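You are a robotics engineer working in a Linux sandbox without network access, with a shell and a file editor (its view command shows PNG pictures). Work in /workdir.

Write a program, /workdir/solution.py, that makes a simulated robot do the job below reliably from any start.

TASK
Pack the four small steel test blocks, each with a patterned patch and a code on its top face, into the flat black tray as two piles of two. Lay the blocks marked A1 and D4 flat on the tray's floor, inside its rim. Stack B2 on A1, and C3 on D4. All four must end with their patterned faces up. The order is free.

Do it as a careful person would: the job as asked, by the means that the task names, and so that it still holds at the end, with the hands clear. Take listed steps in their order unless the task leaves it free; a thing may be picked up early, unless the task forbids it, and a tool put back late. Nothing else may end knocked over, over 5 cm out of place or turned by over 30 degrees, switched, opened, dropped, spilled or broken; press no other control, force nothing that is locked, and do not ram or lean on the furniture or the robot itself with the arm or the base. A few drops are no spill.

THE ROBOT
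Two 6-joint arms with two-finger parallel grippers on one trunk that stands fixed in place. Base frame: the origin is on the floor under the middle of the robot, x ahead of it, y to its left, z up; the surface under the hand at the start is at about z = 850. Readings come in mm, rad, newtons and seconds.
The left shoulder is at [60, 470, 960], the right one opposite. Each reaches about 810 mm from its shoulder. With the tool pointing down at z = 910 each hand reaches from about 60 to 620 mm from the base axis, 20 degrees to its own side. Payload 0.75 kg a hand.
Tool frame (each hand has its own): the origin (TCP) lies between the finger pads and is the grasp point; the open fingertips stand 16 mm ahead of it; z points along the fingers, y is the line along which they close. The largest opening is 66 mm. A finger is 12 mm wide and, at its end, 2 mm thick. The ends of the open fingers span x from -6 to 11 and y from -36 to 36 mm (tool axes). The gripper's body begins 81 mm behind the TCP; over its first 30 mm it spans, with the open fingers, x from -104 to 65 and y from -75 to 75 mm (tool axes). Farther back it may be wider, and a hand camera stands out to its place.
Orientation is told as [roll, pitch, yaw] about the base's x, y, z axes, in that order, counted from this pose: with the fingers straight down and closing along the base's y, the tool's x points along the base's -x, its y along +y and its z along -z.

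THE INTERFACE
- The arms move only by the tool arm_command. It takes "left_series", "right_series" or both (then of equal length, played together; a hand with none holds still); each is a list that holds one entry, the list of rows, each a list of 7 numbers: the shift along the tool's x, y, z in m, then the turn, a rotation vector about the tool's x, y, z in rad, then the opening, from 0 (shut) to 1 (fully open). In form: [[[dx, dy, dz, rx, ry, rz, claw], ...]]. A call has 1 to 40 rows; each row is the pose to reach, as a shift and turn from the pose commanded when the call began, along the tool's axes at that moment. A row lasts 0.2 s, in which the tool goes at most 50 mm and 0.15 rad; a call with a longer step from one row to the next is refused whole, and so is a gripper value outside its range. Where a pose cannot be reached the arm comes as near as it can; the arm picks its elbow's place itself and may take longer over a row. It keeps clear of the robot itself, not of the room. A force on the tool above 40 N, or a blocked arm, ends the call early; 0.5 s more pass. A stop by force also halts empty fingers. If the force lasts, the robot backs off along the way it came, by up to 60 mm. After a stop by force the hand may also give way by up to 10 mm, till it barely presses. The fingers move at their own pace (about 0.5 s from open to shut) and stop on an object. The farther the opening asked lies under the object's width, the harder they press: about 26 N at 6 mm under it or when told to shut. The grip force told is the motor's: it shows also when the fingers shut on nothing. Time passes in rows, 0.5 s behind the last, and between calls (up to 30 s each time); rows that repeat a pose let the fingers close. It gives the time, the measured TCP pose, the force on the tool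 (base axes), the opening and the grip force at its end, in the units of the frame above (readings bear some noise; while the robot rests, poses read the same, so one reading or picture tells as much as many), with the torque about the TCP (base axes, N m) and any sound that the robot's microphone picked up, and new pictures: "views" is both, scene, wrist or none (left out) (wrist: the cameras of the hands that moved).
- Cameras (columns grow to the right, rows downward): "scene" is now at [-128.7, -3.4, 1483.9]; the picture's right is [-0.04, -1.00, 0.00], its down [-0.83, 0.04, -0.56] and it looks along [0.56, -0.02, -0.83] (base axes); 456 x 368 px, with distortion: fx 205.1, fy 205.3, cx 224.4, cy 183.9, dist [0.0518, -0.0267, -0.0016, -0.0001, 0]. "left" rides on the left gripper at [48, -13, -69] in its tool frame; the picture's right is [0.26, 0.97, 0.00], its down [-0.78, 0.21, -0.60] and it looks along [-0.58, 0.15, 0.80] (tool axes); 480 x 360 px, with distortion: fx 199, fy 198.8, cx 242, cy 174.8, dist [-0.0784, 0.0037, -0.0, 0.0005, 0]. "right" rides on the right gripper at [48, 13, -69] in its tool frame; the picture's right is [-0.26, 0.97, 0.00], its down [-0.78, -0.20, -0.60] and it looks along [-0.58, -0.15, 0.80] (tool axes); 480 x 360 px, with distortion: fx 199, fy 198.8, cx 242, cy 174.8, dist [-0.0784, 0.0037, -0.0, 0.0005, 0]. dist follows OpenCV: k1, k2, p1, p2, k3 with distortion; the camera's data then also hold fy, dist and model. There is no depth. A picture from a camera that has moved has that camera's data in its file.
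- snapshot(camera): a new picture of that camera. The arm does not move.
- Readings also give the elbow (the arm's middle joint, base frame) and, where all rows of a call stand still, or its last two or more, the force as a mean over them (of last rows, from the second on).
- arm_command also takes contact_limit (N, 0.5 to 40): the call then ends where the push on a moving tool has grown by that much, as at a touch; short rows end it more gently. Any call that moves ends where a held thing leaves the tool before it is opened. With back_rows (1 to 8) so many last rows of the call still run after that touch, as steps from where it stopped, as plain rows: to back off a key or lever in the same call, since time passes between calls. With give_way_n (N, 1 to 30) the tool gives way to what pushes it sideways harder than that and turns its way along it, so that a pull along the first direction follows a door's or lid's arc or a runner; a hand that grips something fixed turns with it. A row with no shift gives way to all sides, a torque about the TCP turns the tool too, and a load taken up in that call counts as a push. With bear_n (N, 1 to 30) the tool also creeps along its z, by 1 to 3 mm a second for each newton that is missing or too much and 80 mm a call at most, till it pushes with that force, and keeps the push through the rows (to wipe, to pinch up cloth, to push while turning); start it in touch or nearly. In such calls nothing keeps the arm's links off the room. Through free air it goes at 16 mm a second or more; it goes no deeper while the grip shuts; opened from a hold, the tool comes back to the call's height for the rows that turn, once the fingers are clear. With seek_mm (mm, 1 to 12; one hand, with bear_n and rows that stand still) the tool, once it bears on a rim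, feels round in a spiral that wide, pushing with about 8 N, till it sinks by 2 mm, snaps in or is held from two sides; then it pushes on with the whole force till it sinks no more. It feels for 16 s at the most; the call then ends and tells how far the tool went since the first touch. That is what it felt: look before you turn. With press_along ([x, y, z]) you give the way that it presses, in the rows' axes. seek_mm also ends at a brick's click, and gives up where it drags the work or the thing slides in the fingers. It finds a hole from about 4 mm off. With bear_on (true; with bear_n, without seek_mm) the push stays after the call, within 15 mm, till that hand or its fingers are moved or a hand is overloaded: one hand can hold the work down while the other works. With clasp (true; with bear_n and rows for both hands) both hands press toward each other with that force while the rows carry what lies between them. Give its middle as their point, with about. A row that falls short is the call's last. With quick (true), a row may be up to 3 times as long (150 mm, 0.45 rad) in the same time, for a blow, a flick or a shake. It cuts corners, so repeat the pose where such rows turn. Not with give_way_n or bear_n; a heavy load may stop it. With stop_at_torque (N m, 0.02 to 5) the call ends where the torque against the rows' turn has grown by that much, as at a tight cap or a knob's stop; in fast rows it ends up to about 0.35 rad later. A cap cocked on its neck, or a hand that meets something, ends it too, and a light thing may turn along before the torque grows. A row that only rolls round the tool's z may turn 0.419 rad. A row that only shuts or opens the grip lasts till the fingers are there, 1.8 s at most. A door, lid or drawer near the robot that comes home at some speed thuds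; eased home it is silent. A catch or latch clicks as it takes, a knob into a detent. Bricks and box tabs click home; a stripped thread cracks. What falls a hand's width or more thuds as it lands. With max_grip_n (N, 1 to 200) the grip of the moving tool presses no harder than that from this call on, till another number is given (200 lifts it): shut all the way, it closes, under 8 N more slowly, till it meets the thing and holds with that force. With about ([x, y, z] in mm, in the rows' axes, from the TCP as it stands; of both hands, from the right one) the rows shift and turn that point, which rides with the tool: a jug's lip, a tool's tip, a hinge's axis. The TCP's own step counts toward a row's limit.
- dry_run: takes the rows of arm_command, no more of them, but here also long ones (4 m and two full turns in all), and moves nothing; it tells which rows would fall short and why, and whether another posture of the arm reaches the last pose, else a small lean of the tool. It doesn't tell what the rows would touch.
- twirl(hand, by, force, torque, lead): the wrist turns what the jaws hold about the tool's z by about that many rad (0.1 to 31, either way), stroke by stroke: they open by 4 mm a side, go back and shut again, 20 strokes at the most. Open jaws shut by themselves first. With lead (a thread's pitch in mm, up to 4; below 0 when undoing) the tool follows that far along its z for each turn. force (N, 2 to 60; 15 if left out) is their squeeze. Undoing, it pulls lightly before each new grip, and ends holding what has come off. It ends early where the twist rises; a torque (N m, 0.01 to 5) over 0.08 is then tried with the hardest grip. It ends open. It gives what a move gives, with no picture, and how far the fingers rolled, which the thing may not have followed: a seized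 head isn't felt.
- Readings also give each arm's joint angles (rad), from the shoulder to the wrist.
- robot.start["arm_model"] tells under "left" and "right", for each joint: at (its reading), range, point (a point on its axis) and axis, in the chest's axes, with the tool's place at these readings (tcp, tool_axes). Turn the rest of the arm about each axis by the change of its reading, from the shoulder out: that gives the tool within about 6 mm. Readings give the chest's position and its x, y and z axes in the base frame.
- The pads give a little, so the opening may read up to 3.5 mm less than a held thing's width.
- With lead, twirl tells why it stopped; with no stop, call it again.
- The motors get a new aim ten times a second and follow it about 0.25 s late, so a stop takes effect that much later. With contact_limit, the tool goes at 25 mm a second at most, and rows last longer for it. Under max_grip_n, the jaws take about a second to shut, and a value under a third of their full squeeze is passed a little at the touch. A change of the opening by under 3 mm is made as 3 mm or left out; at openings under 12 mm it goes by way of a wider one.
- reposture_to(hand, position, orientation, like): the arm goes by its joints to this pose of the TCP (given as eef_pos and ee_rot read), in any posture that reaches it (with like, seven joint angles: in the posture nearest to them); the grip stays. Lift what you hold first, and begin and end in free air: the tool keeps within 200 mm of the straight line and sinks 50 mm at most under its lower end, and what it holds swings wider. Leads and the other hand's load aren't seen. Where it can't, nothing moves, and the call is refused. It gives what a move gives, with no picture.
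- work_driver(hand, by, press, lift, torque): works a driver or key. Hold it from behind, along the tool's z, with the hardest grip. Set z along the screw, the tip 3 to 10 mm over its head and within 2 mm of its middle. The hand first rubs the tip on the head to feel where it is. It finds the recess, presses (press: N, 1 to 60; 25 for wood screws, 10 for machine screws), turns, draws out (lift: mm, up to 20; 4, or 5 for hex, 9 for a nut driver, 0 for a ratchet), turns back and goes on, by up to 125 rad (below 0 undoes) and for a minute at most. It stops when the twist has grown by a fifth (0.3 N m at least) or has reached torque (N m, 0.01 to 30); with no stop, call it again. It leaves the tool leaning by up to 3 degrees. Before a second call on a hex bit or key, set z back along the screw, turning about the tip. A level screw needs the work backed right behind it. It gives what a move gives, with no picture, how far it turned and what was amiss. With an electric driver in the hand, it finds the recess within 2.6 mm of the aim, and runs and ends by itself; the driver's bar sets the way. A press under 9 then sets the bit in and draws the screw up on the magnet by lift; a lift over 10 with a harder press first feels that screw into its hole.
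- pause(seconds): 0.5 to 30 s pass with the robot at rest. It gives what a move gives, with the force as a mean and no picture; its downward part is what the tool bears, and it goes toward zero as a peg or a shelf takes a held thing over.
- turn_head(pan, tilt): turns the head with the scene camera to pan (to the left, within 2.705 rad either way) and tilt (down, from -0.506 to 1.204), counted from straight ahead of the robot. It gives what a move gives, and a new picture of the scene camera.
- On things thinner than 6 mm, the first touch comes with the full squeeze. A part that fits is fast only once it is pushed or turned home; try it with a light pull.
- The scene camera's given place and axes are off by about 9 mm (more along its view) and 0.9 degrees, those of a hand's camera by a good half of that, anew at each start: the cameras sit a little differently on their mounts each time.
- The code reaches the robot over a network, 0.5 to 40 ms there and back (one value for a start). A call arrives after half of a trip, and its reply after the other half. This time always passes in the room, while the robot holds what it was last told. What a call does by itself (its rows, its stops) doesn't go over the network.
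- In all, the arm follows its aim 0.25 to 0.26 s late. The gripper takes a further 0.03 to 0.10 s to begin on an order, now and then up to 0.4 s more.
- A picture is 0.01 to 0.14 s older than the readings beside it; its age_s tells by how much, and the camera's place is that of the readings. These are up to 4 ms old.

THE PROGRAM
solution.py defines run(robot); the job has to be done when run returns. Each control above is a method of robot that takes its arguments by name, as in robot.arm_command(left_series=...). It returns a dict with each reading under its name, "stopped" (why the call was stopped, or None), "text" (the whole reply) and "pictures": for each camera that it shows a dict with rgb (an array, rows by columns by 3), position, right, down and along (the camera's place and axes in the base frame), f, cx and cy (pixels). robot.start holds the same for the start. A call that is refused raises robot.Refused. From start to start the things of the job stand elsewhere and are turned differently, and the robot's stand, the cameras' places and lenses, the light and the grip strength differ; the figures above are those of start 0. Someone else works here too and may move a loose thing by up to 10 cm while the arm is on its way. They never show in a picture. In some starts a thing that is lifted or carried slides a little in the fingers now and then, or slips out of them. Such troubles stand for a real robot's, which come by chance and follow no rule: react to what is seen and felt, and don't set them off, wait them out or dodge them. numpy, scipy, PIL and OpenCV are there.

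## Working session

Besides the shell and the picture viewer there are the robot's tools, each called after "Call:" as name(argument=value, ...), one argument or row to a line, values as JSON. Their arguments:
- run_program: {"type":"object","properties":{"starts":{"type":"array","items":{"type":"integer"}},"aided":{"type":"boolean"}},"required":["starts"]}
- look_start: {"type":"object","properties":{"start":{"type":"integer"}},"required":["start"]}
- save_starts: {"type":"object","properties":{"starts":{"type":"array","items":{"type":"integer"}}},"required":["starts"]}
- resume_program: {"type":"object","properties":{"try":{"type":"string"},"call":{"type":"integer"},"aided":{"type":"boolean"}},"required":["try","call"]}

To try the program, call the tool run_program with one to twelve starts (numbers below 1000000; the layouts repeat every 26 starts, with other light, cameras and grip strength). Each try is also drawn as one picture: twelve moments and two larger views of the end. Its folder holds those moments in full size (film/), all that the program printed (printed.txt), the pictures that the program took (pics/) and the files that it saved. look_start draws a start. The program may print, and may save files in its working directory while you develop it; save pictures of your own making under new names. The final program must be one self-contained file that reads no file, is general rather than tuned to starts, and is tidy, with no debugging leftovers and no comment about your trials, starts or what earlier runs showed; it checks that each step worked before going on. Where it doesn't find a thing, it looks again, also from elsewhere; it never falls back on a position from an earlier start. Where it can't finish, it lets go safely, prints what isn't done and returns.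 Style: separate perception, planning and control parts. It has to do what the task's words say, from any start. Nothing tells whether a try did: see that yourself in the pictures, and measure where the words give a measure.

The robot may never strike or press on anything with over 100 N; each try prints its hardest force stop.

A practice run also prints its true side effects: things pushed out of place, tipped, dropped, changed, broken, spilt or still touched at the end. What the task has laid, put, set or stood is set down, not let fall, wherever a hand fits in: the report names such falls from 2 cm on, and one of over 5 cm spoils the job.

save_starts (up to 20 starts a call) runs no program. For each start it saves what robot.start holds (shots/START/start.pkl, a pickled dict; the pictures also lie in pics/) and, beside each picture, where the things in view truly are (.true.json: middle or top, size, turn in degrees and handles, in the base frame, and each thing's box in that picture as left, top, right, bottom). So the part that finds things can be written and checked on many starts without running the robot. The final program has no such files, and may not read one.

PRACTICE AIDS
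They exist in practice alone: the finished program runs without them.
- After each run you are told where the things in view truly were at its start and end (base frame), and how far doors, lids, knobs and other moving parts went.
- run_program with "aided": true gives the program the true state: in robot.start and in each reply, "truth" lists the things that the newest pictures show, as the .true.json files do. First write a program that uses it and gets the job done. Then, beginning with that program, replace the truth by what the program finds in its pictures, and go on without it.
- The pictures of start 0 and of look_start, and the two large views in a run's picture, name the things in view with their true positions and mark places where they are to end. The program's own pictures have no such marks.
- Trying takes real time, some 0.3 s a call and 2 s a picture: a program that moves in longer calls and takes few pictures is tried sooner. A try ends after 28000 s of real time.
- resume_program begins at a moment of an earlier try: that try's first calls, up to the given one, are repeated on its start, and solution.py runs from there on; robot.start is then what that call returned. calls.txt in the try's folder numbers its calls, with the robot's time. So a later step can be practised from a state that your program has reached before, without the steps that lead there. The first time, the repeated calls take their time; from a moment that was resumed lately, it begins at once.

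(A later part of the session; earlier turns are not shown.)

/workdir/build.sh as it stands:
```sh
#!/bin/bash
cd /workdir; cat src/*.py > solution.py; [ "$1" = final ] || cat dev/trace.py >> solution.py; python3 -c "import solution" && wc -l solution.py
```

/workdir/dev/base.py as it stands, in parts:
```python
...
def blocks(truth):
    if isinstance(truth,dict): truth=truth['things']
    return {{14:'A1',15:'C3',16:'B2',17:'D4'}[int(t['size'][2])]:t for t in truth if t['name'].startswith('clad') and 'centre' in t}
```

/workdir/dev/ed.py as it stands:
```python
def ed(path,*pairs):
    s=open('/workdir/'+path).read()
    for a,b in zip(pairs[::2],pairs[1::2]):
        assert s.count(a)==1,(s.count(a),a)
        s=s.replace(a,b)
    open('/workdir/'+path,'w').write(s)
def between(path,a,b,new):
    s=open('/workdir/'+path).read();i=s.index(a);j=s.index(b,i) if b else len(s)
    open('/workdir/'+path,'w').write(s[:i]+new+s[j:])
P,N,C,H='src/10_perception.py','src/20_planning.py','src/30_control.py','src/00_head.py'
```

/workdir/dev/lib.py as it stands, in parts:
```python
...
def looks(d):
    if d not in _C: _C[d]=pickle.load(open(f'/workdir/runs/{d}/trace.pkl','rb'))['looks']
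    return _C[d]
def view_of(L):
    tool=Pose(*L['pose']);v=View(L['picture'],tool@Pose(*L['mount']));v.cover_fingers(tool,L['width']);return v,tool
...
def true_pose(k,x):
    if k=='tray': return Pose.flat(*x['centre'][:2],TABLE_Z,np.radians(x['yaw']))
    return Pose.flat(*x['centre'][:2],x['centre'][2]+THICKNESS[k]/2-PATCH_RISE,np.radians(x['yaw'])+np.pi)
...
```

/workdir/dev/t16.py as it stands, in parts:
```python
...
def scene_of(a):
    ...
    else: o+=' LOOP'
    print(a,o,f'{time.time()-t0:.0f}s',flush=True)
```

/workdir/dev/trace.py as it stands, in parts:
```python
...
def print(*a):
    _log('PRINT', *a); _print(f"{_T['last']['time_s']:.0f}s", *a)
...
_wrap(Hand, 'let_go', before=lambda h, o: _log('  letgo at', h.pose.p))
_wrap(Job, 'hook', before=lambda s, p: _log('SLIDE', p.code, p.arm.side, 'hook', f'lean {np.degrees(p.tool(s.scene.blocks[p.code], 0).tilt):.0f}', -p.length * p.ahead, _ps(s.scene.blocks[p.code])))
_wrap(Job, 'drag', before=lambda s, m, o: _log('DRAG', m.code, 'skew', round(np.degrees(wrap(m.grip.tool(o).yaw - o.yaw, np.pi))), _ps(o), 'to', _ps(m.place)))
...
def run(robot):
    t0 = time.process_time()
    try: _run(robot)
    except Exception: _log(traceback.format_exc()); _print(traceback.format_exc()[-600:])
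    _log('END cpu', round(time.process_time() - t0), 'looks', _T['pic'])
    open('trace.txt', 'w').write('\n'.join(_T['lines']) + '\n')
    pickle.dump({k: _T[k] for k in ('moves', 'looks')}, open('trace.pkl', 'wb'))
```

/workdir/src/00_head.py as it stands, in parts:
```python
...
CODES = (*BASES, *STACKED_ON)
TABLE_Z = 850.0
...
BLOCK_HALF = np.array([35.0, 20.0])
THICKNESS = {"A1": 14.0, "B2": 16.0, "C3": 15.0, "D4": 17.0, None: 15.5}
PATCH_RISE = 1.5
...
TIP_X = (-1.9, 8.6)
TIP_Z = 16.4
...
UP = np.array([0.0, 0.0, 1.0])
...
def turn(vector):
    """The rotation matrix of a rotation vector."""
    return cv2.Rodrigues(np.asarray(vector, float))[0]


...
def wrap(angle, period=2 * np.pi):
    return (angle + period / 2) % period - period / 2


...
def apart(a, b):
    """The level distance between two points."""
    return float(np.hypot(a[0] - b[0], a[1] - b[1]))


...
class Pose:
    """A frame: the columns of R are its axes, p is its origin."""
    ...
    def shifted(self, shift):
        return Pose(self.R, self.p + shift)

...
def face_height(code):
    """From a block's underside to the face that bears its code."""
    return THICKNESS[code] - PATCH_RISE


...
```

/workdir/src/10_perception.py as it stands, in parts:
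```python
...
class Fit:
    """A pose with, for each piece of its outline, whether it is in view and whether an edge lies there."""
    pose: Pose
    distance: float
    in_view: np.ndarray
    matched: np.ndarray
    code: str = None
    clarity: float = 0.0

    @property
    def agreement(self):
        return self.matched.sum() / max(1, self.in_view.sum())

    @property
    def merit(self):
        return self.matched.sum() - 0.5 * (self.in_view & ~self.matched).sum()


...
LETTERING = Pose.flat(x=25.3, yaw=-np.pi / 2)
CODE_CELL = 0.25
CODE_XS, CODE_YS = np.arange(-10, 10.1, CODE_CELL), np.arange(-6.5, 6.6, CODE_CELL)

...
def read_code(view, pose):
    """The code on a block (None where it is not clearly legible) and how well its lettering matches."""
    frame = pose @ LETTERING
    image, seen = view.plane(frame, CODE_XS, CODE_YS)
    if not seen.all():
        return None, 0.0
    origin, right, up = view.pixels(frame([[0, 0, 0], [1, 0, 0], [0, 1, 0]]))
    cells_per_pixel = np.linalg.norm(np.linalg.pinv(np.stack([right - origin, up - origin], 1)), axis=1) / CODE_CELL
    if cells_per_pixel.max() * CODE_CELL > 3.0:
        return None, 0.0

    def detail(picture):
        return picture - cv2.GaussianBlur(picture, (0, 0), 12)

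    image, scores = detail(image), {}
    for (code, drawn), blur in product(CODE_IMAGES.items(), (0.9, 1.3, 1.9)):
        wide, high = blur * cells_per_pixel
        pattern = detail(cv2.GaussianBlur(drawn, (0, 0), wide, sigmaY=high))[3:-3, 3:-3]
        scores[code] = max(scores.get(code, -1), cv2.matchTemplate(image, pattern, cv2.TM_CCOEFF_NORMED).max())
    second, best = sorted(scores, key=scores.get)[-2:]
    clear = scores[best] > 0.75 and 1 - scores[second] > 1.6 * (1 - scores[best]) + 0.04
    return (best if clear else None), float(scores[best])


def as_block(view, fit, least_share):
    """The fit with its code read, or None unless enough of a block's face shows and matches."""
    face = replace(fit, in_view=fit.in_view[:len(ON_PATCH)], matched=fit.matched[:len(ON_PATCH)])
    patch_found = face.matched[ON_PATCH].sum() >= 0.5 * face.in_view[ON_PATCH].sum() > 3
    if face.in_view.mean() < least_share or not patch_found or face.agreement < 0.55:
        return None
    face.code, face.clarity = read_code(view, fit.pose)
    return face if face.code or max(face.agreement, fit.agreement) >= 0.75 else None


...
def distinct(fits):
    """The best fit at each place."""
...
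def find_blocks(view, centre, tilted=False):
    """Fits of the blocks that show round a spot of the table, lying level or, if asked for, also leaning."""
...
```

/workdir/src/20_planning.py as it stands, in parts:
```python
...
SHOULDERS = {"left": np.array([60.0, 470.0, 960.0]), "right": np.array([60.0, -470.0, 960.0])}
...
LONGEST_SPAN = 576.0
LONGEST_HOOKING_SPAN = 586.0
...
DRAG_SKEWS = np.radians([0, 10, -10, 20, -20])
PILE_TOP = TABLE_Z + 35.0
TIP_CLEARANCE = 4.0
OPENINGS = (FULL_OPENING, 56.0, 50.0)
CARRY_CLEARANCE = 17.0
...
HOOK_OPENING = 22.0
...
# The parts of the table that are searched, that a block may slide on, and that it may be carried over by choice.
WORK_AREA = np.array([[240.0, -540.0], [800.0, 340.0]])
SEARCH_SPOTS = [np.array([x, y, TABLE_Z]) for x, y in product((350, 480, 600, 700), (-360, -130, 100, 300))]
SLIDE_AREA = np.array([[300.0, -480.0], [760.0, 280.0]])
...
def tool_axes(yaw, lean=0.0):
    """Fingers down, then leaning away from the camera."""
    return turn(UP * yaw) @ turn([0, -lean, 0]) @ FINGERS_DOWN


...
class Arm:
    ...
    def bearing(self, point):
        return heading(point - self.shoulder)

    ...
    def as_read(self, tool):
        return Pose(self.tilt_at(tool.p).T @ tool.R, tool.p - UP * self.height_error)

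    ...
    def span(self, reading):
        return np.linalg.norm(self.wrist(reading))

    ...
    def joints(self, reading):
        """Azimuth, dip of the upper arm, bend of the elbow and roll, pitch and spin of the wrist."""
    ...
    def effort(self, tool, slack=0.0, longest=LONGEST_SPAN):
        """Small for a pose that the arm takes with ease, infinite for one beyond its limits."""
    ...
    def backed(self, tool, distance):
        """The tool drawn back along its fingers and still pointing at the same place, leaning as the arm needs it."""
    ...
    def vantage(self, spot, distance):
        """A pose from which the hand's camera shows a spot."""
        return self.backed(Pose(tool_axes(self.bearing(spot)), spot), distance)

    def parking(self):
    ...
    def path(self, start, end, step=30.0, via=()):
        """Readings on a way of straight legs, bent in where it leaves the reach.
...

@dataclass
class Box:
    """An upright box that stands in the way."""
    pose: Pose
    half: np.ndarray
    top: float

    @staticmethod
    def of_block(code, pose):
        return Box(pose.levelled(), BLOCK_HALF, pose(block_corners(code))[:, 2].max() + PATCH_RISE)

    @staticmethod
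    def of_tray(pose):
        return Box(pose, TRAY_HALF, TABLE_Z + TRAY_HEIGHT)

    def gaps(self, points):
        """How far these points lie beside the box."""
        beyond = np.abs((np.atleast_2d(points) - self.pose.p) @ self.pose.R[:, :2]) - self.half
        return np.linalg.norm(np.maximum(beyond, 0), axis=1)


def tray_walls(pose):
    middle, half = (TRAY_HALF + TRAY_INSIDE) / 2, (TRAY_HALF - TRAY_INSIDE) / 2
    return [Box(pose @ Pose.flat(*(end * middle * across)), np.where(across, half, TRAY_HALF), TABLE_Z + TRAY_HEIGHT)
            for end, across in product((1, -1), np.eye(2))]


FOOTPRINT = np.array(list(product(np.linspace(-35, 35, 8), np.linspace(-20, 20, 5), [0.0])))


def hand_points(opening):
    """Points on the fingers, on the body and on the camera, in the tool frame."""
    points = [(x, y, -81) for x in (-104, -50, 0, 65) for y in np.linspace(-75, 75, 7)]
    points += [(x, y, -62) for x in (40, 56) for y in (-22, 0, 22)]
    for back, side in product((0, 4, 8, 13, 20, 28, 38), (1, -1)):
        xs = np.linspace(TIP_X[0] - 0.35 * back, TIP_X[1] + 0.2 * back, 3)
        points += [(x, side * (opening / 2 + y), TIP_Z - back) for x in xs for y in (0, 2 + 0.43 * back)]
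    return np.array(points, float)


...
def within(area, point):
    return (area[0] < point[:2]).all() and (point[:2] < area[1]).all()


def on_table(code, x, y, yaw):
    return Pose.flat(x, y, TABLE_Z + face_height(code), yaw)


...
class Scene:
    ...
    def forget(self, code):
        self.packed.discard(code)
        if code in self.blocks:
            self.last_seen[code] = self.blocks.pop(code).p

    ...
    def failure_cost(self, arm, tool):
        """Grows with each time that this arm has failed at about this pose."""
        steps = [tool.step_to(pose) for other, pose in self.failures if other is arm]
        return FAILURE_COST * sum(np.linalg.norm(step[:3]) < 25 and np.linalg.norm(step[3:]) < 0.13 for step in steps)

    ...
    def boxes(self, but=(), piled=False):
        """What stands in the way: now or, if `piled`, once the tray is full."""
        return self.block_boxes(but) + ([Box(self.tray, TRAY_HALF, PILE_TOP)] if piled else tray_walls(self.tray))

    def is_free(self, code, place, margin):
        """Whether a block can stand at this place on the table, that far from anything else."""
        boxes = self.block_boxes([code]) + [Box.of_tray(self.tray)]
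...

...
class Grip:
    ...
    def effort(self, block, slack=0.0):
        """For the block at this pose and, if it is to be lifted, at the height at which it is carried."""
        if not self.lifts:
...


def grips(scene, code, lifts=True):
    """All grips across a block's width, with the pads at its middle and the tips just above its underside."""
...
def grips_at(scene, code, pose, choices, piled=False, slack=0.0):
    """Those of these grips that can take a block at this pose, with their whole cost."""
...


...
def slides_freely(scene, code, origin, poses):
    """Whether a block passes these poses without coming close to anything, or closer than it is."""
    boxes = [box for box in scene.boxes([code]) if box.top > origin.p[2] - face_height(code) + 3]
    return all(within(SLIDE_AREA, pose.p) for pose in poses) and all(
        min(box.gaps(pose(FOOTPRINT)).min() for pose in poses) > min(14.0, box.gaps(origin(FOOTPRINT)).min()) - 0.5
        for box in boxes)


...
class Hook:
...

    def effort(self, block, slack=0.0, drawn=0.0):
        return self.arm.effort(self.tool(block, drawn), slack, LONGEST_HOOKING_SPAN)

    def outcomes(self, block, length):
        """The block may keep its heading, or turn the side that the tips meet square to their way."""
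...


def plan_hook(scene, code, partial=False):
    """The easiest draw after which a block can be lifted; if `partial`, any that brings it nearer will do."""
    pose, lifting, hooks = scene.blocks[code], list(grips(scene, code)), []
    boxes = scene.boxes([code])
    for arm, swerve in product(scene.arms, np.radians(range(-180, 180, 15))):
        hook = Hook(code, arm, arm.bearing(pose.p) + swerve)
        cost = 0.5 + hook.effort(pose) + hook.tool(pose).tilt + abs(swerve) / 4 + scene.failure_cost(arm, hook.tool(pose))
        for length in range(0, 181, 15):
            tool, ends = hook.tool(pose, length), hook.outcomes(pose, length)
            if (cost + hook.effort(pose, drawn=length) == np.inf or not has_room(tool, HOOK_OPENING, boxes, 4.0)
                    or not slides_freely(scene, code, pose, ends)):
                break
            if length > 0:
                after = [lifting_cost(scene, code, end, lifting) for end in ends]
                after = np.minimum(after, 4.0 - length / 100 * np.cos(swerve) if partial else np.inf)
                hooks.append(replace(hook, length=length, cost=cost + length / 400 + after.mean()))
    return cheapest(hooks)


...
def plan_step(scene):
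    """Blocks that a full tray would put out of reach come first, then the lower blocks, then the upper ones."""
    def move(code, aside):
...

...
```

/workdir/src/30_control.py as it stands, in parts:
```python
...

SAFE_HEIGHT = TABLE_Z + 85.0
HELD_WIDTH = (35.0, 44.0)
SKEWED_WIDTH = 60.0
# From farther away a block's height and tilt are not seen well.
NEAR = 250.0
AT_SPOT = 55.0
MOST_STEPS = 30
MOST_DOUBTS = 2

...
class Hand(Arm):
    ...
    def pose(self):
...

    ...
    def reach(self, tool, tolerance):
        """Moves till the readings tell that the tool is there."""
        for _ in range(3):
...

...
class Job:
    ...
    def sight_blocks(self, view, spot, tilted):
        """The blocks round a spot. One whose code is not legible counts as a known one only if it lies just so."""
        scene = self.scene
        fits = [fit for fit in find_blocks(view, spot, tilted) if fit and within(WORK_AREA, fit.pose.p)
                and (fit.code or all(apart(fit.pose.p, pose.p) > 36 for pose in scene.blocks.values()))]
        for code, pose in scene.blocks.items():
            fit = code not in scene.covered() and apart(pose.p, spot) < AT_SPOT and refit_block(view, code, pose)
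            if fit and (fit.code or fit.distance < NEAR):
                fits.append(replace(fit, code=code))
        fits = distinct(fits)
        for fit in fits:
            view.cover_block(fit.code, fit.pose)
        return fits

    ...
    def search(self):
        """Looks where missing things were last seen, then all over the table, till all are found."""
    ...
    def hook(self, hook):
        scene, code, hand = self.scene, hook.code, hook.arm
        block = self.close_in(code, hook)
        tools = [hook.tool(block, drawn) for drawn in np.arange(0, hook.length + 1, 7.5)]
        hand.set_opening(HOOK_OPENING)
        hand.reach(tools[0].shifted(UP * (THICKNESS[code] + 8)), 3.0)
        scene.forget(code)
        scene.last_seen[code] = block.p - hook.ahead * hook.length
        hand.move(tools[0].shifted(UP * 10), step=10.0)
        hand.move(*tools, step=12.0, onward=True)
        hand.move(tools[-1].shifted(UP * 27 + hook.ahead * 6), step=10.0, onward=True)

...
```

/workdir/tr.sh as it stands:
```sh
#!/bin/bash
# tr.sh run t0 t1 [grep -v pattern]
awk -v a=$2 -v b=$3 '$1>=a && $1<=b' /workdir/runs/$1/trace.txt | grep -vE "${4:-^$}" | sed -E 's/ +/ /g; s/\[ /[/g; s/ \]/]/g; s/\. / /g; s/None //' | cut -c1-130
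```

View /workdir/view/a.png

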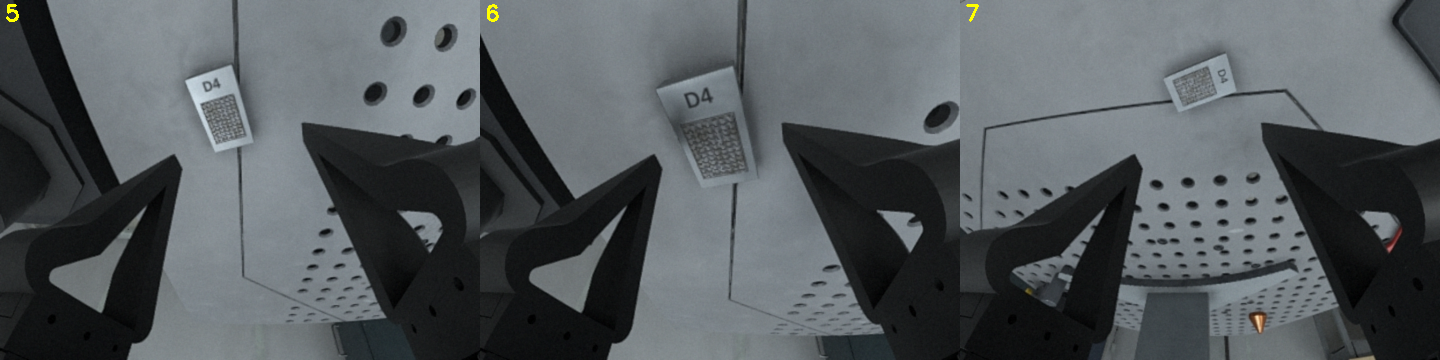

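```bash
cd /workdir && cp -r src src_v4 && PYTHONPATH=dev python3 - <<'E'
from ed import *
ed(P,'''    code: str = None
    clarity: float = 0.0
''','''    code: str = None
    likely_code: str = None
    clarity: float = 0.0
''',
'''    """The code on a block (None where it is not clearly legible) and how well its lettering matches."""''',
'''    """The code that a block's lettering matches best, how well, and whether that leaves no doubt."""''',
'''    if not seen.all():
        return None, 0.0
''','''    if not seen.all():
        return None, 0.0, False
''',
'''    if cells_per_pixel.max() * CODE_CELL > 3.0:
        return None, 0.0
''','''    if cells_per_pixel.max() * CODE_CELL > 3.0:
        return None, 0.0, False
''',
'''    clear = scores[best] > 0.75 and 1 - scores[second] > 1.6 * (1 - scores[best]) + 0.04
    return (best if clear else None), float(scores[best])
''','''    clear = scores[best] > LEGIBLE and 1 - scores[second] > 1.6 * (1 - scores[best]) + 0.04
    return best, float(scores[best]), clear
''',
'''    face.code, face.clarity = read_code(view, fit.pose)
''','''    face.likely_code, face.clarity, clear = read_code(view, fit.pose)
    face.code = face.likely_code if clear else None
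''',
'''CODE_CELL = 0.25
''','''LEGIBLE = 0.75
CODE_CELL = 0.25
''')
E
cat > dev/t38.py <<'E'
from lib import *
import glob,os
for d in sorted(os.path.basename(x) for x in glob.glob('/workdir/runs/01[5-8]_*'))[int(sys.argv[1])::2]:
    n=None;todo=set()
    for l in open(f'/workdir/runs/{d}/trace.txt'):
        m=re.search(r' look (\d+)',l)
        if m: n=int(m[1])
        if re.search(r'block None .* r\b',l): todo.add(n)
    L=looks(d);T={}
    for n in sorted(todo):
        l=L[n-1];v,tool=view_of(l)
        T=dict(l['truth'])
        for k in CODES:
            for l2 in L[n:]:
                if k in T: break
                if k in l2['truth']: T[k]=l2['truth'][k]
        for f in distinct(find_blocks(v,l['spot'],l['tilted'])):
            if f.code is None and f.clarity>LEGIBLE:
                k=min((k for k in T if k!='tray'),key=lambda k:apart(T[k]['centre'],f.pose.p));e=apart(T[k]['centre'],f.pose.p)
                print(d,n,f.likely_code,k,'OK ' if k==f.likely_code and e<35 else 'BAD',f'e{e:.0f} dy{np.degrees(wrap(true_pose(k,T[k]).yaw-f.pose.yaw)):.0f} c{f.clarity:.2f} a{f.agreement:.2f} d{f.distance:.0f}',flush=True)
E
cd dev; (python3 t38.py 0 > /tmp/a0 & python3 t38.py 1 > /tmp/a1; wait); cat /tmp/a0 /tmp/a1 | grep -c OK; cat /tmp/a0 /tmp/a1 | grep BAD;  grep -h start24 /tmp/a0 /tmp/a1 | head -5;  grep -h start48 /tmp/a0 /tmp/a1 | head -5
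```

```text
66
016_start12 4 D4 B2 BAD e13 dy-177 c0.79 a0.81 d368
016_start15 2 B2 C3 BAD e18 dy-0 c0.89 a0.92 d506
016_start5 1 A1 B2 BAD e19 dy-2 c0.92 a0.96 d386
016_start5 3 A1 B2 BAD e4 dy0 c0.93 a1.00 d394
017_start14 2 D4 C3 BAD e8 dy3 c0.96 a0.90 d449
017_start14 3 D4 C3 BAD e10 dy2 c0.92 a0.85 d422
017_start25 1 A1 B2 BAD e8 dy-2 c0.90 a0.98 d337
018_start10 2 D4 C3 BAD e17 dy-4 c0.88 a0.76 d488
015_start17 2 D4 C3 BAD e6 dy0 c0.89 a0.96 d416
015_start2 3 A1 B2 BAD e25 dy-2 c0.88 a1.00 d365
016_start14 2 D4 C3 BAD e8 dy3 c0.96 a0.90 d449
017_start15 2 B2 C3 BAD e18 dy-0 c0.89 a0.92 d506
017_start23 13 D4 B2 BAD e5 dy-0 c0.83 a0.83 d280
018_start16 2 D4 C3 BAD e10 dy2 c0.92 a0.94 d435
018_start24 6 D4 B2 BAD e10 dy-3 c0.84 a1.00 d358
018_start24 18 A1 B2 BAD e5 dy2 c0.93 a0.79 d342
018_start24 36 A1 B2 BAD e9 dy2 c0.84 a0.77 d281
018_start24 4 B2 B2 OK  e11 dy-3 c0.92 a1.00 d350
018_start24 5 B2 B2 OK  e6 dy-3 c0.87 a0.90 d228
018_start24 6 D4 B2 BAD e10 dy-3 c0.84 a1.00 d358
018_start24 7 B2 B2 OK  e4 dy-2 c0.85 a0.85 d165
018_start24 9 B2 B2 OK  e5 dy-3 c0.92 a1.00 d304
018_start48 10 B2 B2 OK  e7 dy-2 c0.95 a0.92 d265
018_start48 11 B2 B2 OK  e7 dy-2 c0.88 a0.75 d166
018_start48 14 B2 B2 OK  e7 dy-2 c0.94 a0.93 d260
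018_start48 15 B2 B2 OK  e7 dy-2 c0.92 a0.77 d165
018_start48 36 B2 B2 OK  e6 dy-2 c0.91 a0.90 d228
```

```bash
cd /workdir && PYTHONPATH=dev python3 - <<'E'
from ed import *
ed(C,'''        """The blocks round a spot. One whose code is not legible counts as a known one only if it lies just so."""
        scene = self.scene
        fits = [fit for fit in find_blocks(view, spot, tilted) if fit and within(WORK_AREA, fit.pose.p)
                and (fit.code or all(apart(fit.pose.p, pose.p) > 36 for pose in scene.blocks.values()))]
''','''        """The blocks round a spot. A doubtful code counts only from near: if it is a missing one, or lies just so."""
        scene = self.scene
        fits = [fit for fit in find_blocks(view, spot, tilted) if fit and within(WORK_AREA, fit.pose.p)
                and (fit.code or all(apart(fit.pose.p, pose.p) > 36 for pose in scene.blocks.values()))]
        for fit in fits:
            if fit.distance < NEAR and fit.clarity > LEGIBLE and fit.likely_code not in scene.blocks:
                fit.code = fit.likely_code
''',
'''SAFE_HEIGHT = TABLE_Z + 85.0
''','',
'''        hand.reach(tools[0].shifted(UP * (THICKNESS[code] + 8)), 3.0)
        scene.forget(code)
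        scene.last_seen[code] = block.p - hook.ahead * hook.length
        hand.move(tools[0].shifted(UP * 10), step=10.0)
        hand.move(*tools, step=12.0, onward=True)
''','''        hand.reach(tools[0].shifted(UP * (12 if hook.on_top else THICKNESS[code] + 8)), 3.0)
        scene.forget(code)
        scene.last_seen[code] = block.p - hook.ahead * hook.length
        hand.move(tools[0].shifted(UP * (0 if hook.on_top else 10)), step=10.0)
        hand.move(*(tool.shifted(-UP * PRESS_DEPTH * hook.on_top) for tool in tools), step=12.0, onward=True)
''',
'''NEAR = 250.0
''','''NEAR = 250.0
# The soft arm presses with a few newtons when it is sent this far into a block's top.
PRESS_DEPTH = 24.0
''')
ed(N,'''PILE_TOP = TABLE_Z + 35.0
''','''PILE_TOP = TABLE_Z + 35.0
SAFE_HEIGHT = TABLE_Z + 85.0
''',
'''WORK_AREA = np.array([[240.0, -540.0], [800.0, 340.0]])''','''WORK_AREA = np.array([[230.0, -570.0], [840.0, 350.0]])''',
'''        """A pose from which the hand's camera shows a spot."""
        return self.backed(Pose(tool_axes(self.bearing(spot)), spot), distance)
''','''        """A pose from which the hand's camera shows a spot: from that distance, or as near as is safe."""
        for back in distance + np.arange(0, 200, 10):
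            pose = self.backed(Pose(tool_axes(self.bearing(spot)), spot), back)
            if pose.p[2] > SAFE_HEIGHT - 5 and self.span(self.as_read(pose)) < LONGEST_SPAN:
                break
        return pose
''',
'''    boxes = [box for box in scene.boxes([code]) if box.top > origin.p[2] - face_height(code) + 3]
    return all(within(SLIDE_AREA, pose.p) for pose in poses) and all(
''','''    boxes = [box for box in scene.boxes([code]) if box.top > origin.p[2] - face_height(code) + 3]
    area = np.minimum(SLIDE_AREA[0], origin.p[:2] - 1), np.maximum(SLIDE_AREA[1], origin.p[:2] + 1)
    return all(within(area, pose.p) for pose in poses) and all(
''')
between(N,'@dataclass\nclass Hook:','    def effort(self, block, slack=0.0, drawn=0.0):','''@dataclass
class Hook:
    """Two fingertips draw a block over the table, against the heading `way`.

    They reach down behind it or, if it lies too far for that, press `on_top` of its near part.
    """
    code: str
    arm: Arm
    way: float
    on_top: bool
    length: float = 0.0
    cost: float = 0.0

    @property
    def ahead(self):
        return turn(UP * self.way)[:, 0]

    def outset(self, block):
        """How far beyond the block's middle the tips come down: both clear of it, or both well on it."""
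        ahead, across = (vector @ block.R[:, :2] for vector in (self.ahead, np.cross(UP, self.ahead)))
        starts = np.outer((1, -1), across) * (HOOK_OPENING / 2 + 2)
        edges = ((BLOCK_HALF - np.sign(ahead) * starts) / (np.abs(ahead) + 1e-6)).min(1)
        return min(0.0, 10.0 - edges.min()) if self.on_top else edges.max() + 9.0

    def tool(self, block, drawn=None):
        """The tips that far along their way or, without `drawn`, where the camera shows the block well.

        The hand is as upright as an easy reach allows; its camera limits how far it can lean.
        """
        beyond = self.outset(block) - drawn if drawn is not None else -40.0 * self.on_top
        tip = block.p + UP * (PATCH_RISE if self.on_top else TIP_CLEARANCE - face_height(self.code)) + self.ahead * beyond
        for lean in np.radians(np.arange(10, 60 if self.on_top else 56, 1.5)):
            axes = tool_axes(self.way, lean)
            tool = Pose(axes, tip - axes @ [TIP_X[1], 0, TIP_Z])
            if self.arm.span(self.arm.as_read(tool)) < LONGEST_SPAN - 14:
                break
        return tool

''')
ed(N,'''    """The easiest draw after which a block can be lifted; if `partial`, any that brings it nearer will do."""''',
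'''    """The easiest draw after which a block can be lifted; if `partial`, any that brings it nearer will do."""''',
'''    for arm, swerve in product(scene.arms, np.radians(range(-180, 180, 15))):
        hook = Hook(code, arm, arm.bearing(pose.p) + swerve)
        cost = 0.5 + hook.effort(pose) + hook.tool(pose).tilt + abs(swerve) / 4 + scene.failure_cost(arm, hook.tool(pose))
''','''    for arm, swerve, on_top in product(scene.arms, np.radians(range(-180, 180, 15)), {False, partial}):
        hook = Hook(code, arm, arm.bearing(pose.p) + swerve, on_top)
        cost = (0.5 + 3 * on_top + hook.effort(pose) + hook.tool(pose).tilt + abs(swerve) / 4
                + scene.failure_cost(arm, hook.tool(pose)))
''')
E
sed -i "s/p.arm.side, 'hook',/p.arm.side, 'press' if p.on_top else 'hook',/" dev/trace.py
cat dev/ed.py; ./build.sh; cat > dev/t39.py <<'E'
"""far blocks: does a plan exist?"""
from t16 import *
g=np.random.default_rng(int(sys.argv[1]))
for i in range(int(sys.argv[2])):
    s=int(g.integers(26));sc,cl=scene_of(str(s))
    k=max(CODES,key=lambda k:min(apart(sc.blocks[k].p,x) for x in SHOULDERS.values()))
    while True:
        p=on_table(k,g.uniform(550,820),g.uniform(-450,200),g.uniform(-3.2,3.2));r=min(apart(p.p,x) for x in SHOULDERS.values())
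        if 720<r<800 and sc.is_free(k,p,15): break
    sc.blocks[k]=p;t0=time.time();o=''
    for step in range(4):
        if grips_at(sc,k,sc.blocks[k],grips(sc,k),piled=True): o+=' liftable';break
        m=plan_step(sc)
        if m is None: o+=' STUCK';break
        c=m.code;q=sc.blocks[c]
        if isinstance(m,Move):
            o+=f" {c}{'move' if m.grip.lifts else 'drag'}{lean(m.grip)}";sc.blocks[c]=m.place
            if m.final: sc.packed.add(c)
        else:
            t=m.tool(q,0);o+=f" {c}{'press' if m.on_top else 'hook'}-{m.arm.side[0]}{np.degrees(t.tilt):.0f}/s{np.degrees(m.way-m.arm.bearing(q.p)):.0f}/{m.length:.0f}/sp{m.arm.span(t):.0f}"
            sc.blocks[c]=m.outcomes(q,m.length)[0]
    a=min(sc.arms,key=lambda a:apart(a.shoulder,p.p))
    print(s,k,f'r{r:.0f} a{np.degrees(wrap(p.yaw-a.bearing(p.p),np.pi)):.0f}',o,f'{time.time()-t0:.0f}s',flush=True)
E
cd /workdir; (PYTHONPATH=dev python3 dev/t39.py 0 14 > /tmp/a0 2>&1 & PYTHONPATH=dev python3 dev/t39.py 1 14 > /tmp/a1 2>&1; wait); cat /tmp/a0 /tmp/a1 | sort -k3
```

```text
def ed(path,*pairs):
    s=open('/workdir/'+path).read()
    for a,b in zip(pairs[::2],pairs[1::2]):
        assert s.count(a)==1,(s.count(a),a)
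        s=s.replace(a,b)
    open('/workdir/'+path,'w').write(s)
def between(path,a,b,new):
    s=open('/workdir/'+path).read();i=s.index(a);j=s.index(b,i) if b else len(s)
    open('/workdir/'+path,'w').write(s[:i]+new+s[j:])
P,N,C,H='src/10_perception.py','src/20_planning.py','src/30_control.py','src/00_head.py'
1785 solution.py
                                                       ~~~~^^^^^^^^^^^^^^^^^^^^^^^^^^^^^^^^^^^^^
                                                       ~~~~^^^^^^^^^^^^^^^^^^^^^^^^^^^^^^^^^^^^^
    from lib import *
    from lib import *
    from t16 import *
    from t16 import *
    for f in('00_head','10_perception','20_planning'): exec(open(f'/workdir/src/{f}.py').read())
    for f in('00_head','10_perception','20_planning'): exec(open(f'/workdir/src/{f}.py').read())
  File "/workdir/dev/lib.py", line 2, in <module>
  File "/workdir/dev/lib.py", line 2, in <module>
  File "/workdir/dev/t16.py", line 2, in <module>
  File "/workdir/dev/t16.py", line 2, in <module>
  File "/workdir/dev/t39.py", line 2, in <module>
  File "/workdir/dev/t39.py", line 2, in <module>
  File "<string>", line 9, in <module>
  File "<string>", line 9, in <module>
ModuleNotFoundError: No module named 'cv2'
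ModuleNotFoundError: No module named 'cv2'
Traceback (most recent call last):
Traceback (most recent call last):
```

```bash
cd /workdir; (python3 dev/t39.py 0 14 > /tmp/a0 2>&1 & python3 dev/t39.py 1 14 > /tmp/a1 2>&1; wait); cat /tmp/a0 /tmp/a1 | sort -k3
```

```text
11 B2 r722 a-22  C3hook-r25/s0/105/sp560 B2drag50 liftable 15s
12 B2 r724 a-56  B2press-r52/s15/180/sp562 liftable 5s
8 B2 r725 a2  B2drag50 liftable 5s
8 B2 r726 a-28  B2drag50 liftable 4s
5 B2 r727 a-84  B2hook-l55/s0/180/sp586 liftable 5s
14 B2 r731 a31  B2drag55 liftable 4s
15 B2 r733 a82  B2press-r55/s-15/180/sp562 liftable 5s
23 B2 r743 a23  B2drag55 liftable 4s
23 B2 r745 a-35  B2press-l60/s-15/180/sp559 liftable 5s
19 C3 r748 a77  B2drag35 C3press-r60/s-15/180/sp565 liftable 12s
6 B2 r749 a32  B2press-r60/s15/180/sp561 liftable 5s
22 B2 r752 a83  C3hook-r22/s0/105/sp560 B2press-r60/s15/180/sp572 B2hook-r19/s-15/75/sp560 liftable 18s
10 B2 r754 a-53  B2press-l60/s15/180/sp580 liftable 5s
12 B2 r755 a-24  B2press-r60/s-15/150/sp560 liftable 7s
23 B2 r759 a-15  B2press-r60/s15/180/sp579 liftable 5s
16 B2 r760 a64  B2press-r60/s-15/180/sp579 liftable 5s
3 B2 r764 a-0  B2press-r60/s15/180/sp573 liftable 4s
13 C3 r775 a-16  B2drag35 C3press-r60/s-15/180/sp578 liftable 15s
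20 B2 r778 a74  C3hook-r41/s15/105/sp558 D4move0 A1move30 C3move5 24s
14 B2 r780 a78  D4move0 A1move0 A1move15 C3move15 28s
20 B2 r781 a-51  C3hook-r41/s15/105/sp558 D4move0 A1move30 C3move5 22s
22 B2 r781 a64  C3hook-r22/s0/105/sp560 D4move0 A1move15 A1move10 34s
16 B2 r782 a-49  D4move0 A1move15 C3move0 STUCK 21s
21 C3 r784 a7  D4move0 A1move5 A1move5 B2move45 26s
7 B2 r786 a-75  D4move0 A1move30 C3move5 STUCK 22s
13 C3 r786 a89  B2drag35 D4move0 A1move30 B2move5 27s
10 B2 r788 a16  D4move0 A1move25 C3move20 STUCK 22s
18 C3 r795 a23  A1move10 D4move40 B2move15 STUCK 21s
```

```bash
cd /workdir && PYTHONPATH=dev python3 - <<'E'
import sys;sys.path.insert(0,'dev')
from ed import *
ed(N,'''            if self.arm.span(self.arm.as_read(tool)) < LONGEST_SPAN - 14:
                break
        return tool
''','''            reading = self.arm.as_read(tool)
            if self.arm.span(reading) < (LONGEST_SPAN - 14 if self.arm.joints(reading)[4] > 0.38 else LONGEST_HOOKING_SPAN):
                break
        return tool
''',
'np.arange(10, 60 if self.on_top else 56, 1.5)','np.arange(10, 61.5 if self.on_top else 56, 1.5)',
'min(0.0, 10.0 - edges.min())','min(0.0, 8.0 - edges.min())')
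E
sed -i 's/if 720<r<800/if 750<r<800/; s/range(4):/range(2):/' dev/t39.py
(python3 dev/t39.py 0 14 > /tmp/a0 2>&1 & python3 dev/t39.py 1 14 > /tmp/a1 2>&1; wait); cat /tmp/a0 /tmp/a1 | sort -k3; ./build.sh
```

```text
3 B2 r752 a83  B2press-r61/s15/180/sp567 B2drag25 14s
12 B2 r755 a-24  B2press-r55/s0/180/sp572 liftable 9s
1 B2 r757 a-85  B2press-r55/s0/180/sp575 B2hook-r18/s0/60/sp560 18s
3 B2 r759 a-12  B2press-r53/s0/165/sp567 liftable 8s
19 C3 r759 a-15  B2drag35 C3press-r53/s0/180/sp572 24s
10 B2 r760 a44  B2press-l61/s15/180/sp575 liftable 9s
9 C3 r764 a-0  C3press-r53/s0/180/sp570 liftable 9s
19 C3 r765 a-32  B2drag35 C3press-l61/s-15/150/sp572 27s
14 B2 r766 a-43  B2press-r61/s-15/165/sp580 liftable 9s
23 B2 r767 a82  B2press-r56/s0/150/sp581 B2drag35 12s
8 B2 r769 a-27  B2press-l56/s0/180/sp584 liftable 9s
0 B2 r774 a87  B2press-l58/s0/180/sp584 B2hook-l22/s0/90/sp559 18s
8 B2 r776 a9  B2press-l55/s0/180/sp580 liftable 8s
3 B2 r777 a-54  D4move0 A1move5 21s
11 B2 r778 a74  C3hook-r25/s0/105/sp560 D4move0 25s
14 B2 r780 a-65  D4move0 A1move0 24s
25 C3 r781 a-51  B2hook-l26/s0/105/sp558 D4move0 28s
22 B2 r781 a64  C3hook-r22/s0/105/sp560 D4move0 26s
16 B2 r782 a-49  D4move0 A1move15 18s
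21 C3 r782 a28  C3press-l61/s15/180/sp583 liftable 8s
15 B2 r784 a-23  B2press-r61/s-15/120/sp583 B2drag35 12s
21 C3 r784 a7  C3press-r56/s0/180/sp584 liftable 10s
7 B2 r786 a-75  D4move0 A1move30 18s
11 B2 r786 a75  C3hook-r25/s0/105/sp560 D4move0 27s
13 C3 r786 a89  B2drag35 D4move0 24s
6 B2 r795 a23  D4move0 A1move15 17s
3 B2 r796 a-53  D4move0 A1move5 16s
20 B2 r798 a-22  C3hook-r41/s15/105/sp558 D4move0 25s
1786 solution.py
```

```bash
cd /workdir && python3 - <<'E'
import sys;sys.path.insert(0,'dev')
from ed import *
ed(N,'''        for length in range(0, 181, 15):
            tool, ends''','''        for length in range(0, 106 if on_top else 181, 15):
            tool, ends''')
E
./build.sh
```

```text
1786 solution.py
```

Call:
run_program(
  starts=[48,24],
  aided=true,
)

```text
start 48: the program ran to its end; ended at 304 s after 173 calls; force stops 0; side effects: none; picture: runs/019_start48/film.png
truly, at the start (base frame, mm): clad test coupon middle [451.0, 37.0, 857.0], turned -61.0 degrees; nozzle tray top [362.0, -124.0, 853.0], turned 169.0 degrees; clad test coupon middle [456.0, -294.0, 858.0], turned -81.0 degrees; clad test coupon middle [658.0, -91.0, 858.0], turned 153.0 degrees; clad test coupon middle [627.0, -290.0, 857.0], turned -69.0 degrees; nozzle tray middle [362.0, -124.0, 857.0], turned 171.0 degrees; black strap clamp middle [656.0, 110.0, 871.0], turned -86.0 degrees; dusting brush middle [728.0, 18.0, 858.0], turned 0.0 degrees
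truly, at the end (base frame, mm): clad test coupon middle [399.0, -130.0, 861.0], turned -100.0 degrees; nozzle tray top [361.0, -124.0, 853.0], turned 169.0 degrees; clad test coupon middle [321.0, -118.0, 862.0], turned -99.0 degrees; clad test coupon middle [400.0, -133.0, 876.0], turned 79.0 degrees; clad test coupon middle [325.0, -115.0, 878.0], turned -100.0 degrees; safety goggles middle [560.0, 520.0, 887.0], turned -80.0 degrees; nozzle tray middle [361.0, -124.0, 857.0], turned 171.0 degrees; wire brush middle [670.0, 450.0, 870.0], turned -87.0 degrees
162s a block slipped from the left hand
223s a block slipped from the right hand
300s Done: B2 lies on A1 and C3 on D4, in the tray.

start 24: the program ran to its end; ended at 210 s after 128 calls; force stops 0; side effects: none; picture: runs/019_start24/film.png
truly, at the start (base frame, mm): clad test coupon middle [306.0, 57.0, 857.0], turned -119.0 degrees; nozzle tray top [414.0, -116.0, 853.0], turned -107.0 degrees; clad test coupon middle [402.0, -332.0, 858.0], turned -145.0 degrees; clad test coupon middle [662.0, -94.0, 858.0], turned 17.0 degrees; clad test coupon middle [538.0, -239.0, 857.0], turned 13.0 degrees; nozzle tray middle [414.0, -116.0, 857.0], turned -105.0 degrees; black strap clamp middle [656.0, 110.0, 871.0], turned -86.0 degrees
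truly, at the end (base frame, mm): clad test coupon middle [428.0, -80.0, 861.0], turned 165.0 degrees; nozzle tray top [414.0, -117.0, 853.0], turned -106.0 degrees; clad test coupon middle [406.0, -156.0, 862.0], turned 166.0 degrees; clad test coupon middle [428.0, -78.0, 876.0], turned -15.0 degrees; clad test coupon middle [400.0, -153.0, 878.0], turned 166.0 degrees; safety goggles middle [560.0, 520.0, 887.0], turned -80.0 degrees; nozzle tray middle [414.0, -117.0, 857.0], turned -104.0 degrees; wire brush middle [670.0, 450.0, 870.0], turned -87.0 degrees
53s D4 is not where it was seen
176s C3 was not borne at the expected height
205s Done: B2 lies on A1 and C3 on D4, in the tray.
```

```bash
cd /workdir && for r in 019_start48 019_start24; do grep -E "TAKE|DRAG|SLIDE|PLACED|PRINT|END" runs/$r/trace.txt | cut -c1-140; done;  ./tr.sh 019_start24 158 200 "level|crept"
```

```text
  17.8 SLIDE C3 right hook lean 24 [-85.7 -27.5  -0. ] [ 628.2 -287.7  863.5] y112.5 t0.0
  46.1 SLIDE B2 right hook lean 55 [-151.4  -97.3   -0. ] [656.8 -86.4 864.5] y-24.7 t0.0
  74.0 TAKE D4 right lean 0 [ 464.6 -289.6  865.5] y101.3 t0.0
 106.5 PLACED D4 True off [-1.1 -0.3 -0. ] y0.1 t0.8 ([321.0, -119.0, 862.0], -99.0, 0)
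 106.5 TAKE B2 right lean 20 [ 518.2 -149.8  864.5] y-57.8 t0.0
 125.8 DRAG B2 skew 0 [ 512.4 -157.5  864.5] y-57.9 t0.0 to [ 502.7 -207.8  864.5] y-57.8 t0.0
 135.9 TAKE A1 left lean 15 [452.9  46.  862.5] y119.4 t0.0
 162.3 PRINT a block slipped from the left hand
 173.1 TAKE A1 right lean 20 [410.3  20.3 862.5] y91.9 t0.0
 205.7 PLACED A1 True off [-0.1  1.5  0.5] y-1.0 t2.0 ([399.0, -130.0, 861.0], -100.0, 0)
 205.7 TAKE C3 right lean 0 [ 550.8 -310.4  863.5] y106.3 t0.0
 222.7 PRINT a block slipped from the right hand
 229.4 TAKE C3 right lean 0 [ 550.6 -308.1  863.5] y106.7 t0.0
 265.9 PLACED C3 True off [ 3.9 -2.7  1.1] y-1.5 t2.4 ([325.0, -115.0, 878.0], -100.0, 0)
 265.9 TAKE B2 right lean 0 [ 509.9 -196.7  864.5] y-58.5 t0.0
 294.6 PLACED B2 True off [ 2.4  1.2 -1.4] y0.0 t3.7 ([400.0, -133.0, 876.0], 79.0, 0)
 299.7 PRINT Done: B2 lies on A1 and C3 on D4, in the tray.
 304.3 END cpu 95 looks 37
  16.1 TAKE B2 right lean 45 [662.7 -90.8 864.5] y-160.5 t0.0
  31.6 DRAG B2 skew 0 [664.1 -92.3 864.5] y-160.8 t0.0 to [ 532.8 -165.8  864.5] y-160.5 t0.0
  42.4 TAKE D4 right lean 0 [ 400.2 -337.8  865.5] y38.8 t0.0
  53.0 PRINT D4 is not where it was seen
  58.3 TAKE D4 right lean 0 [ 447.9 -423.6  865.5] y46.9 t0.0
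  87.5 PLACED D4 True off [ 1.7 -0.3 -0.3] y0.0 t1.2 ([405.0, -157.0, 862.0], 166.0, 0)
  87.5 TAKE A1 right lean 15 [293.8  55.2 862.5] y59.7 t0.0
 121.9 PLACED A1 True off [ 4.8 -1.9  0.1] y-0.7 t1.6 ([428.0, -80.0, 861.0], 165.0, 0)
 121.9 TAKE B2 right lean 15 [ 531.2 -161.5  864.5] y-159.5 t0.0
 152.4 PLACED B2 True off [ 0.8 -2.3 -0.4] y0.1 t1.2 ([428.0, -78.0, 876.0], -15.0, 0)
 152.4 TAKE C3 right lean 10 [ 544.6 -240.4  863.5] y-163.6 t0.0
 175.7 PRINT C3 was not borne at the expected height
 197.1 PLACED C3 True off [-6.1  2.1  0.7] y0.1 t0.9 ([400.0, -153.0, 878.0], 166.0, 0)
 205.2 PRINT Done: B2 lies on A1 and C3 on D4, in the tray.
 210.3 END cpu 61 looks 29
 161.0 move r [533.2 -241.9 901.2] err [0.8 -2.2 -0.3] [0 -0 -0.] span 505 F 6 Fz 5
 161.7 look 25 r [534.1 -244 900.5] 
 161.7 block C3 [538.5 -239.6 865.4] y-163.4 t1.1 view 1.00 agr 1.00 r ([538.0, -239.0, 857.0], 13.0, 0)
 163.8 move r [540.4 -239 881.6] err [-0.7 1.5 1.7] [0.1 -0.1 0.2] span 512 F 19 Fz -1
 164.5 move r [540.4 -239 871.6] err [-0.5 -1.4 -0.8] [-0.2 0.1 -0.] span 510 F 8 Fz 8
 165.5 taken [540.8 -242.2 870.5] 39.5 30.8 ([539.0, -242.0, 858.0], 12.0, 0)
 165.5 LINEUP C3 [414.5 -156.6 883.2] y168.9 t0.0
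 167.4 move r L [540.8 -242.3 903.6] err [1.5 1.6 1.9] [-0 -0.1 -0.2] span 519 F 11 Fz -11
 169.9 move r L [407.1 -201 909.1] err [0.1 0 1.8] [0.2 -0.2 -0.2] span 441 F 17 Fz -7
 170.7 look 26 r [406.9 -201.5 910.9] 
 170.7 held [-0.7 -0.2 -2.7] [0.2 0.9 0.4]
 170.7 refit D4 [406.5 -157.5 866.2] y-9.2 t5.6 view 0.58 agr 0.96 ([405.0, -157.0, 862.0], 165.0, 0)
 170.7 SET C3 final [409.1 -161.2 883.2] y170.7 t0.0 tool [410.1 -161.2 888.5]
 173.2 move r L [410.1 -161.2 908.5] err [1 -0.7 2.2] [0.2 -0.2 -0.1] span 463 F 16 Fz -2
 174.2 move r L [410.1 -161.2 893.5] err [1 0.6 4.3] [-0.1 -0.5 -0.1] span 460 F 13 Fz 12
 174.9 move r Lo [410.1 -161.2 891.] err [1.4 1 6.1] [0.1 -0.7 -0.1] span 459 F 16 Fz 15
 175.7 move r Lo [410.1 -161.2 888.5] err [1.8 1.3 8.4] [0.2 -0.8 0.1] span 459 F 19 Fz 18
 175.7 PRINT C3 was not borne at the expected height
 175.7 LINEUP C3 [409.1 -161.2 883.2] y-9.3 t0.0
 177.4 move r L [412 -159.9 916.9] err [-0.3 1.7 1.6] [-0.2 -0.1 -0.] span 469 F 13 Fz -13
 185.7 move r L [399.4 -216.6 906.4] err [1.5 -2.3 -1.7] [-0.1 -0.2 0.1] span 470 F 17 Fz -4
 186.4 look 27 r [401.9 -218.6 904.5] 
 186.4 held [0.6 0.1 -0.6] [0.4 -2.8 -0.1]
 186.4 refit D4 D4 [402.5 -157.9 872.1] y-10.0 t3.7 view 0.46 agr 1.00 ([406.0, -156.0, 862.0], 166.0, 0)
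 186.4 SET C3 final [401.5 -156.2 883.2] y-10.0 t0.0 tool [399.5 -155.9 888.]
 189.2 move r L [399.5 -155.9 908.] err [1 -1.3 -0.7] [-0.3 0.2 0.2] span 504 F 18 Fz -5
 190.2 move r L [399.5 -155.9 893.] err [0.9 0.6 -0.4] [0 0 -0.1] span 500 F 4 Fz 4
 190.9 move r Lo [399.5 -155.9 890.5] err [-0.5 1.2 -1.] [-0.1 0 -0.1] span 499 F 5 Fz 5
 191.7 move r Lo [399.5 -155.9 888.] err [-0.3 1.3 1.] [0.1 -0.1 0.1] span 499 F 17 Fz 12
 192.4 move r Lo [399.5 -155.9 885.5] err [-0.3 1.4 3.4] [0.4 -0.2 0.2] span 498 F 18 Fz 14
 192.4 letgo at [399.2 -154.5 888.9]
 195.2 move r [403.9 -155 923.8] err [-0.3 -1.2 -1.4] [-0.4 0.2 -0.2] span 510 F 8 Fz -8
 196.3 move r [414 -156.4 998.1] err [-0.4 0.2 -1.7] [-0.2 -0.2 -0.1] span 544 F 18 Fz -6
 197.1 look 28 r [413.7 -156.1 997.2] 
 197.1 refit D4 ([406.0, -156.0, 862.0], 166.0, 0)
 197.1 block C3 [402.6 -157.3 883.8] y-10.5 t2.0 view 1.00 agr 1.00 r ([400.0, -153.0, 878.0], 166.0, 0)
 197.1 block B2 [425 -80.2 880.6] y168.6 t1.2 view 1.00 agr 1.00 r ([428.0, -78.0, 876.0], -15.0, 0)
 197.1 tray [414.4 -121.2 849.4] y79.3 t1.3 view 0.71 agr 1.00 ([414.0, -117.0, 857.0], -104.0, 0)
 197.1 PLACED C3 True off [-6.1 2.1 0.7] y0.1 t0.9 ([400.0, -153.0, 878.0], 166.0, 0)
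```

```bash
cd /workdir && python3 - <<'E'
import sys;sys.path.insert(0,'dev')
from ed import *
ed('dev/trace.py','''    t0 = time.process_time()
''','''    t0 = time.process_time()
    if not {'left', 'right'} <= set(robot.start.get('pictures') or ()):
        still = [[[0, 0, 0.001, 0, 0, 0, 1]]]
        robot.start = robot.arm_command(left_series=still, right_series=still, views='wrist')
''')
E
./build.sh; tail -3 runs/018_start24/calls.txt; grep -n -E " (9[0-9]|10[0-5])\.[0-9] s" runs/018_start48/calls.txt; sed -n 1,30p runs/018_start24/calls.txt | tr '\n' ';'
```

```text
1789 solution.py
93 201.8 s arm_command
94 202.6 s arm_command
95 206.6 s arm_command
34:34 90.3 s arm_command
35:35 91.2 s arm_command
36:36 92.0 s arm_command
37:37 95.8 s arm_command
38:38 96.5 s arm_command
39:39 100.1 s arm_command
40:40 104.1 s arm_command
41:41 104.8 s arm_command
1 7.2 s arm_command;2 9.3 s arm_command;3 10.1 s arm_command;4 12.9 s arm_command;5 13.7 s arm_command;6 17.3 s arm_command;7 18.0 s arm_command;8 20.4 s arm_command;9 21.1 s arm_command;10 24.6 s arm_command;11 25.3 s arm_command;12 27.1 s arm_command;13 27.9 s arm_command;14 30.4 s arm_command;15 31.2 s arm_command;16 35.1 s arm_command;17 35.8 s arm_command;18 38.0 s arm_command;19 38.7 s arm_command;20 40.9 s arm_command;21 41.6 s arm_command;22 44.2 s arm_command;23 44.9 s arm_command;24 47.4 s arm_command;25 48.2 s arm_command;26 51.2 s arm_command;27 51.9 s arm_command;28 56.4 s arm_command;29 57.1 s arm_command;30 61.0 s arm_command;
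```

Call:
resume_program(
  try="018_start24",
  call=15,
  aided=true,
)

```text
start 24: the program ran to its end; ended at 398 s after 160 calls; force stops 0; side effects: none; picture: runs/020_start24/film.png
truly, at the start (base frame, mm): clad test coupon middle [306.0, 57.0, 857.0], turned -119.0 degrees; nozzle tray top [414.0, -116.0, 853.0], turned -107.0 degrees; clad test coupon middle [402.0, -332.0, 858.0], turned -145.0 degrees; clad test coupon middle [662.0, -94.0, 858.0], turned 17.0 degrees; clad test coupon middle [538.0, -239.0, 857.0], turned 13.0 degrees; nozzle tray middle [414.0, -116.0, 857.0], turned -105.0 degrees; black strap clamp middle [656.0, 110.0, 871.0], turned -86.0 degrees
truly, at the end (base frame, mm): clad test coupon middle [428.0, -77.0, 861.0], turned 165.0 degrees; nozzle tray top [414.0, -116.0, 853.0], turned -106.0 degrees; clad test coupon middle [407.0, -156.0, 862.0], turned 165.0 degrees; clad test coupon middle [726.0, -44.0, 858.0], turned 18.0 degrees; clad test coupon middle [403.0, -154.0, 878.0], turned 165.0 degrees; safety goggles middle [560.0, 520.0, 887.0], turned -80.0 degrees; wire brush middle [670.0, 450.0, 870.0], turned -87.0 degrees; nozzle tray middle [414.0, -116.0, 857.0], turned -104.0 degrees
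truly, parts that move: gauge lifting lever turns from 0 (shut) to 60 (open) degrees: 60 at the start, 60 to 60 on the way, 60 at the end
186s a block slipped from the right hand
276s C3 was not borne at the expected height
377s Not done: B2 not seen packed (no way found to take the next block).
```

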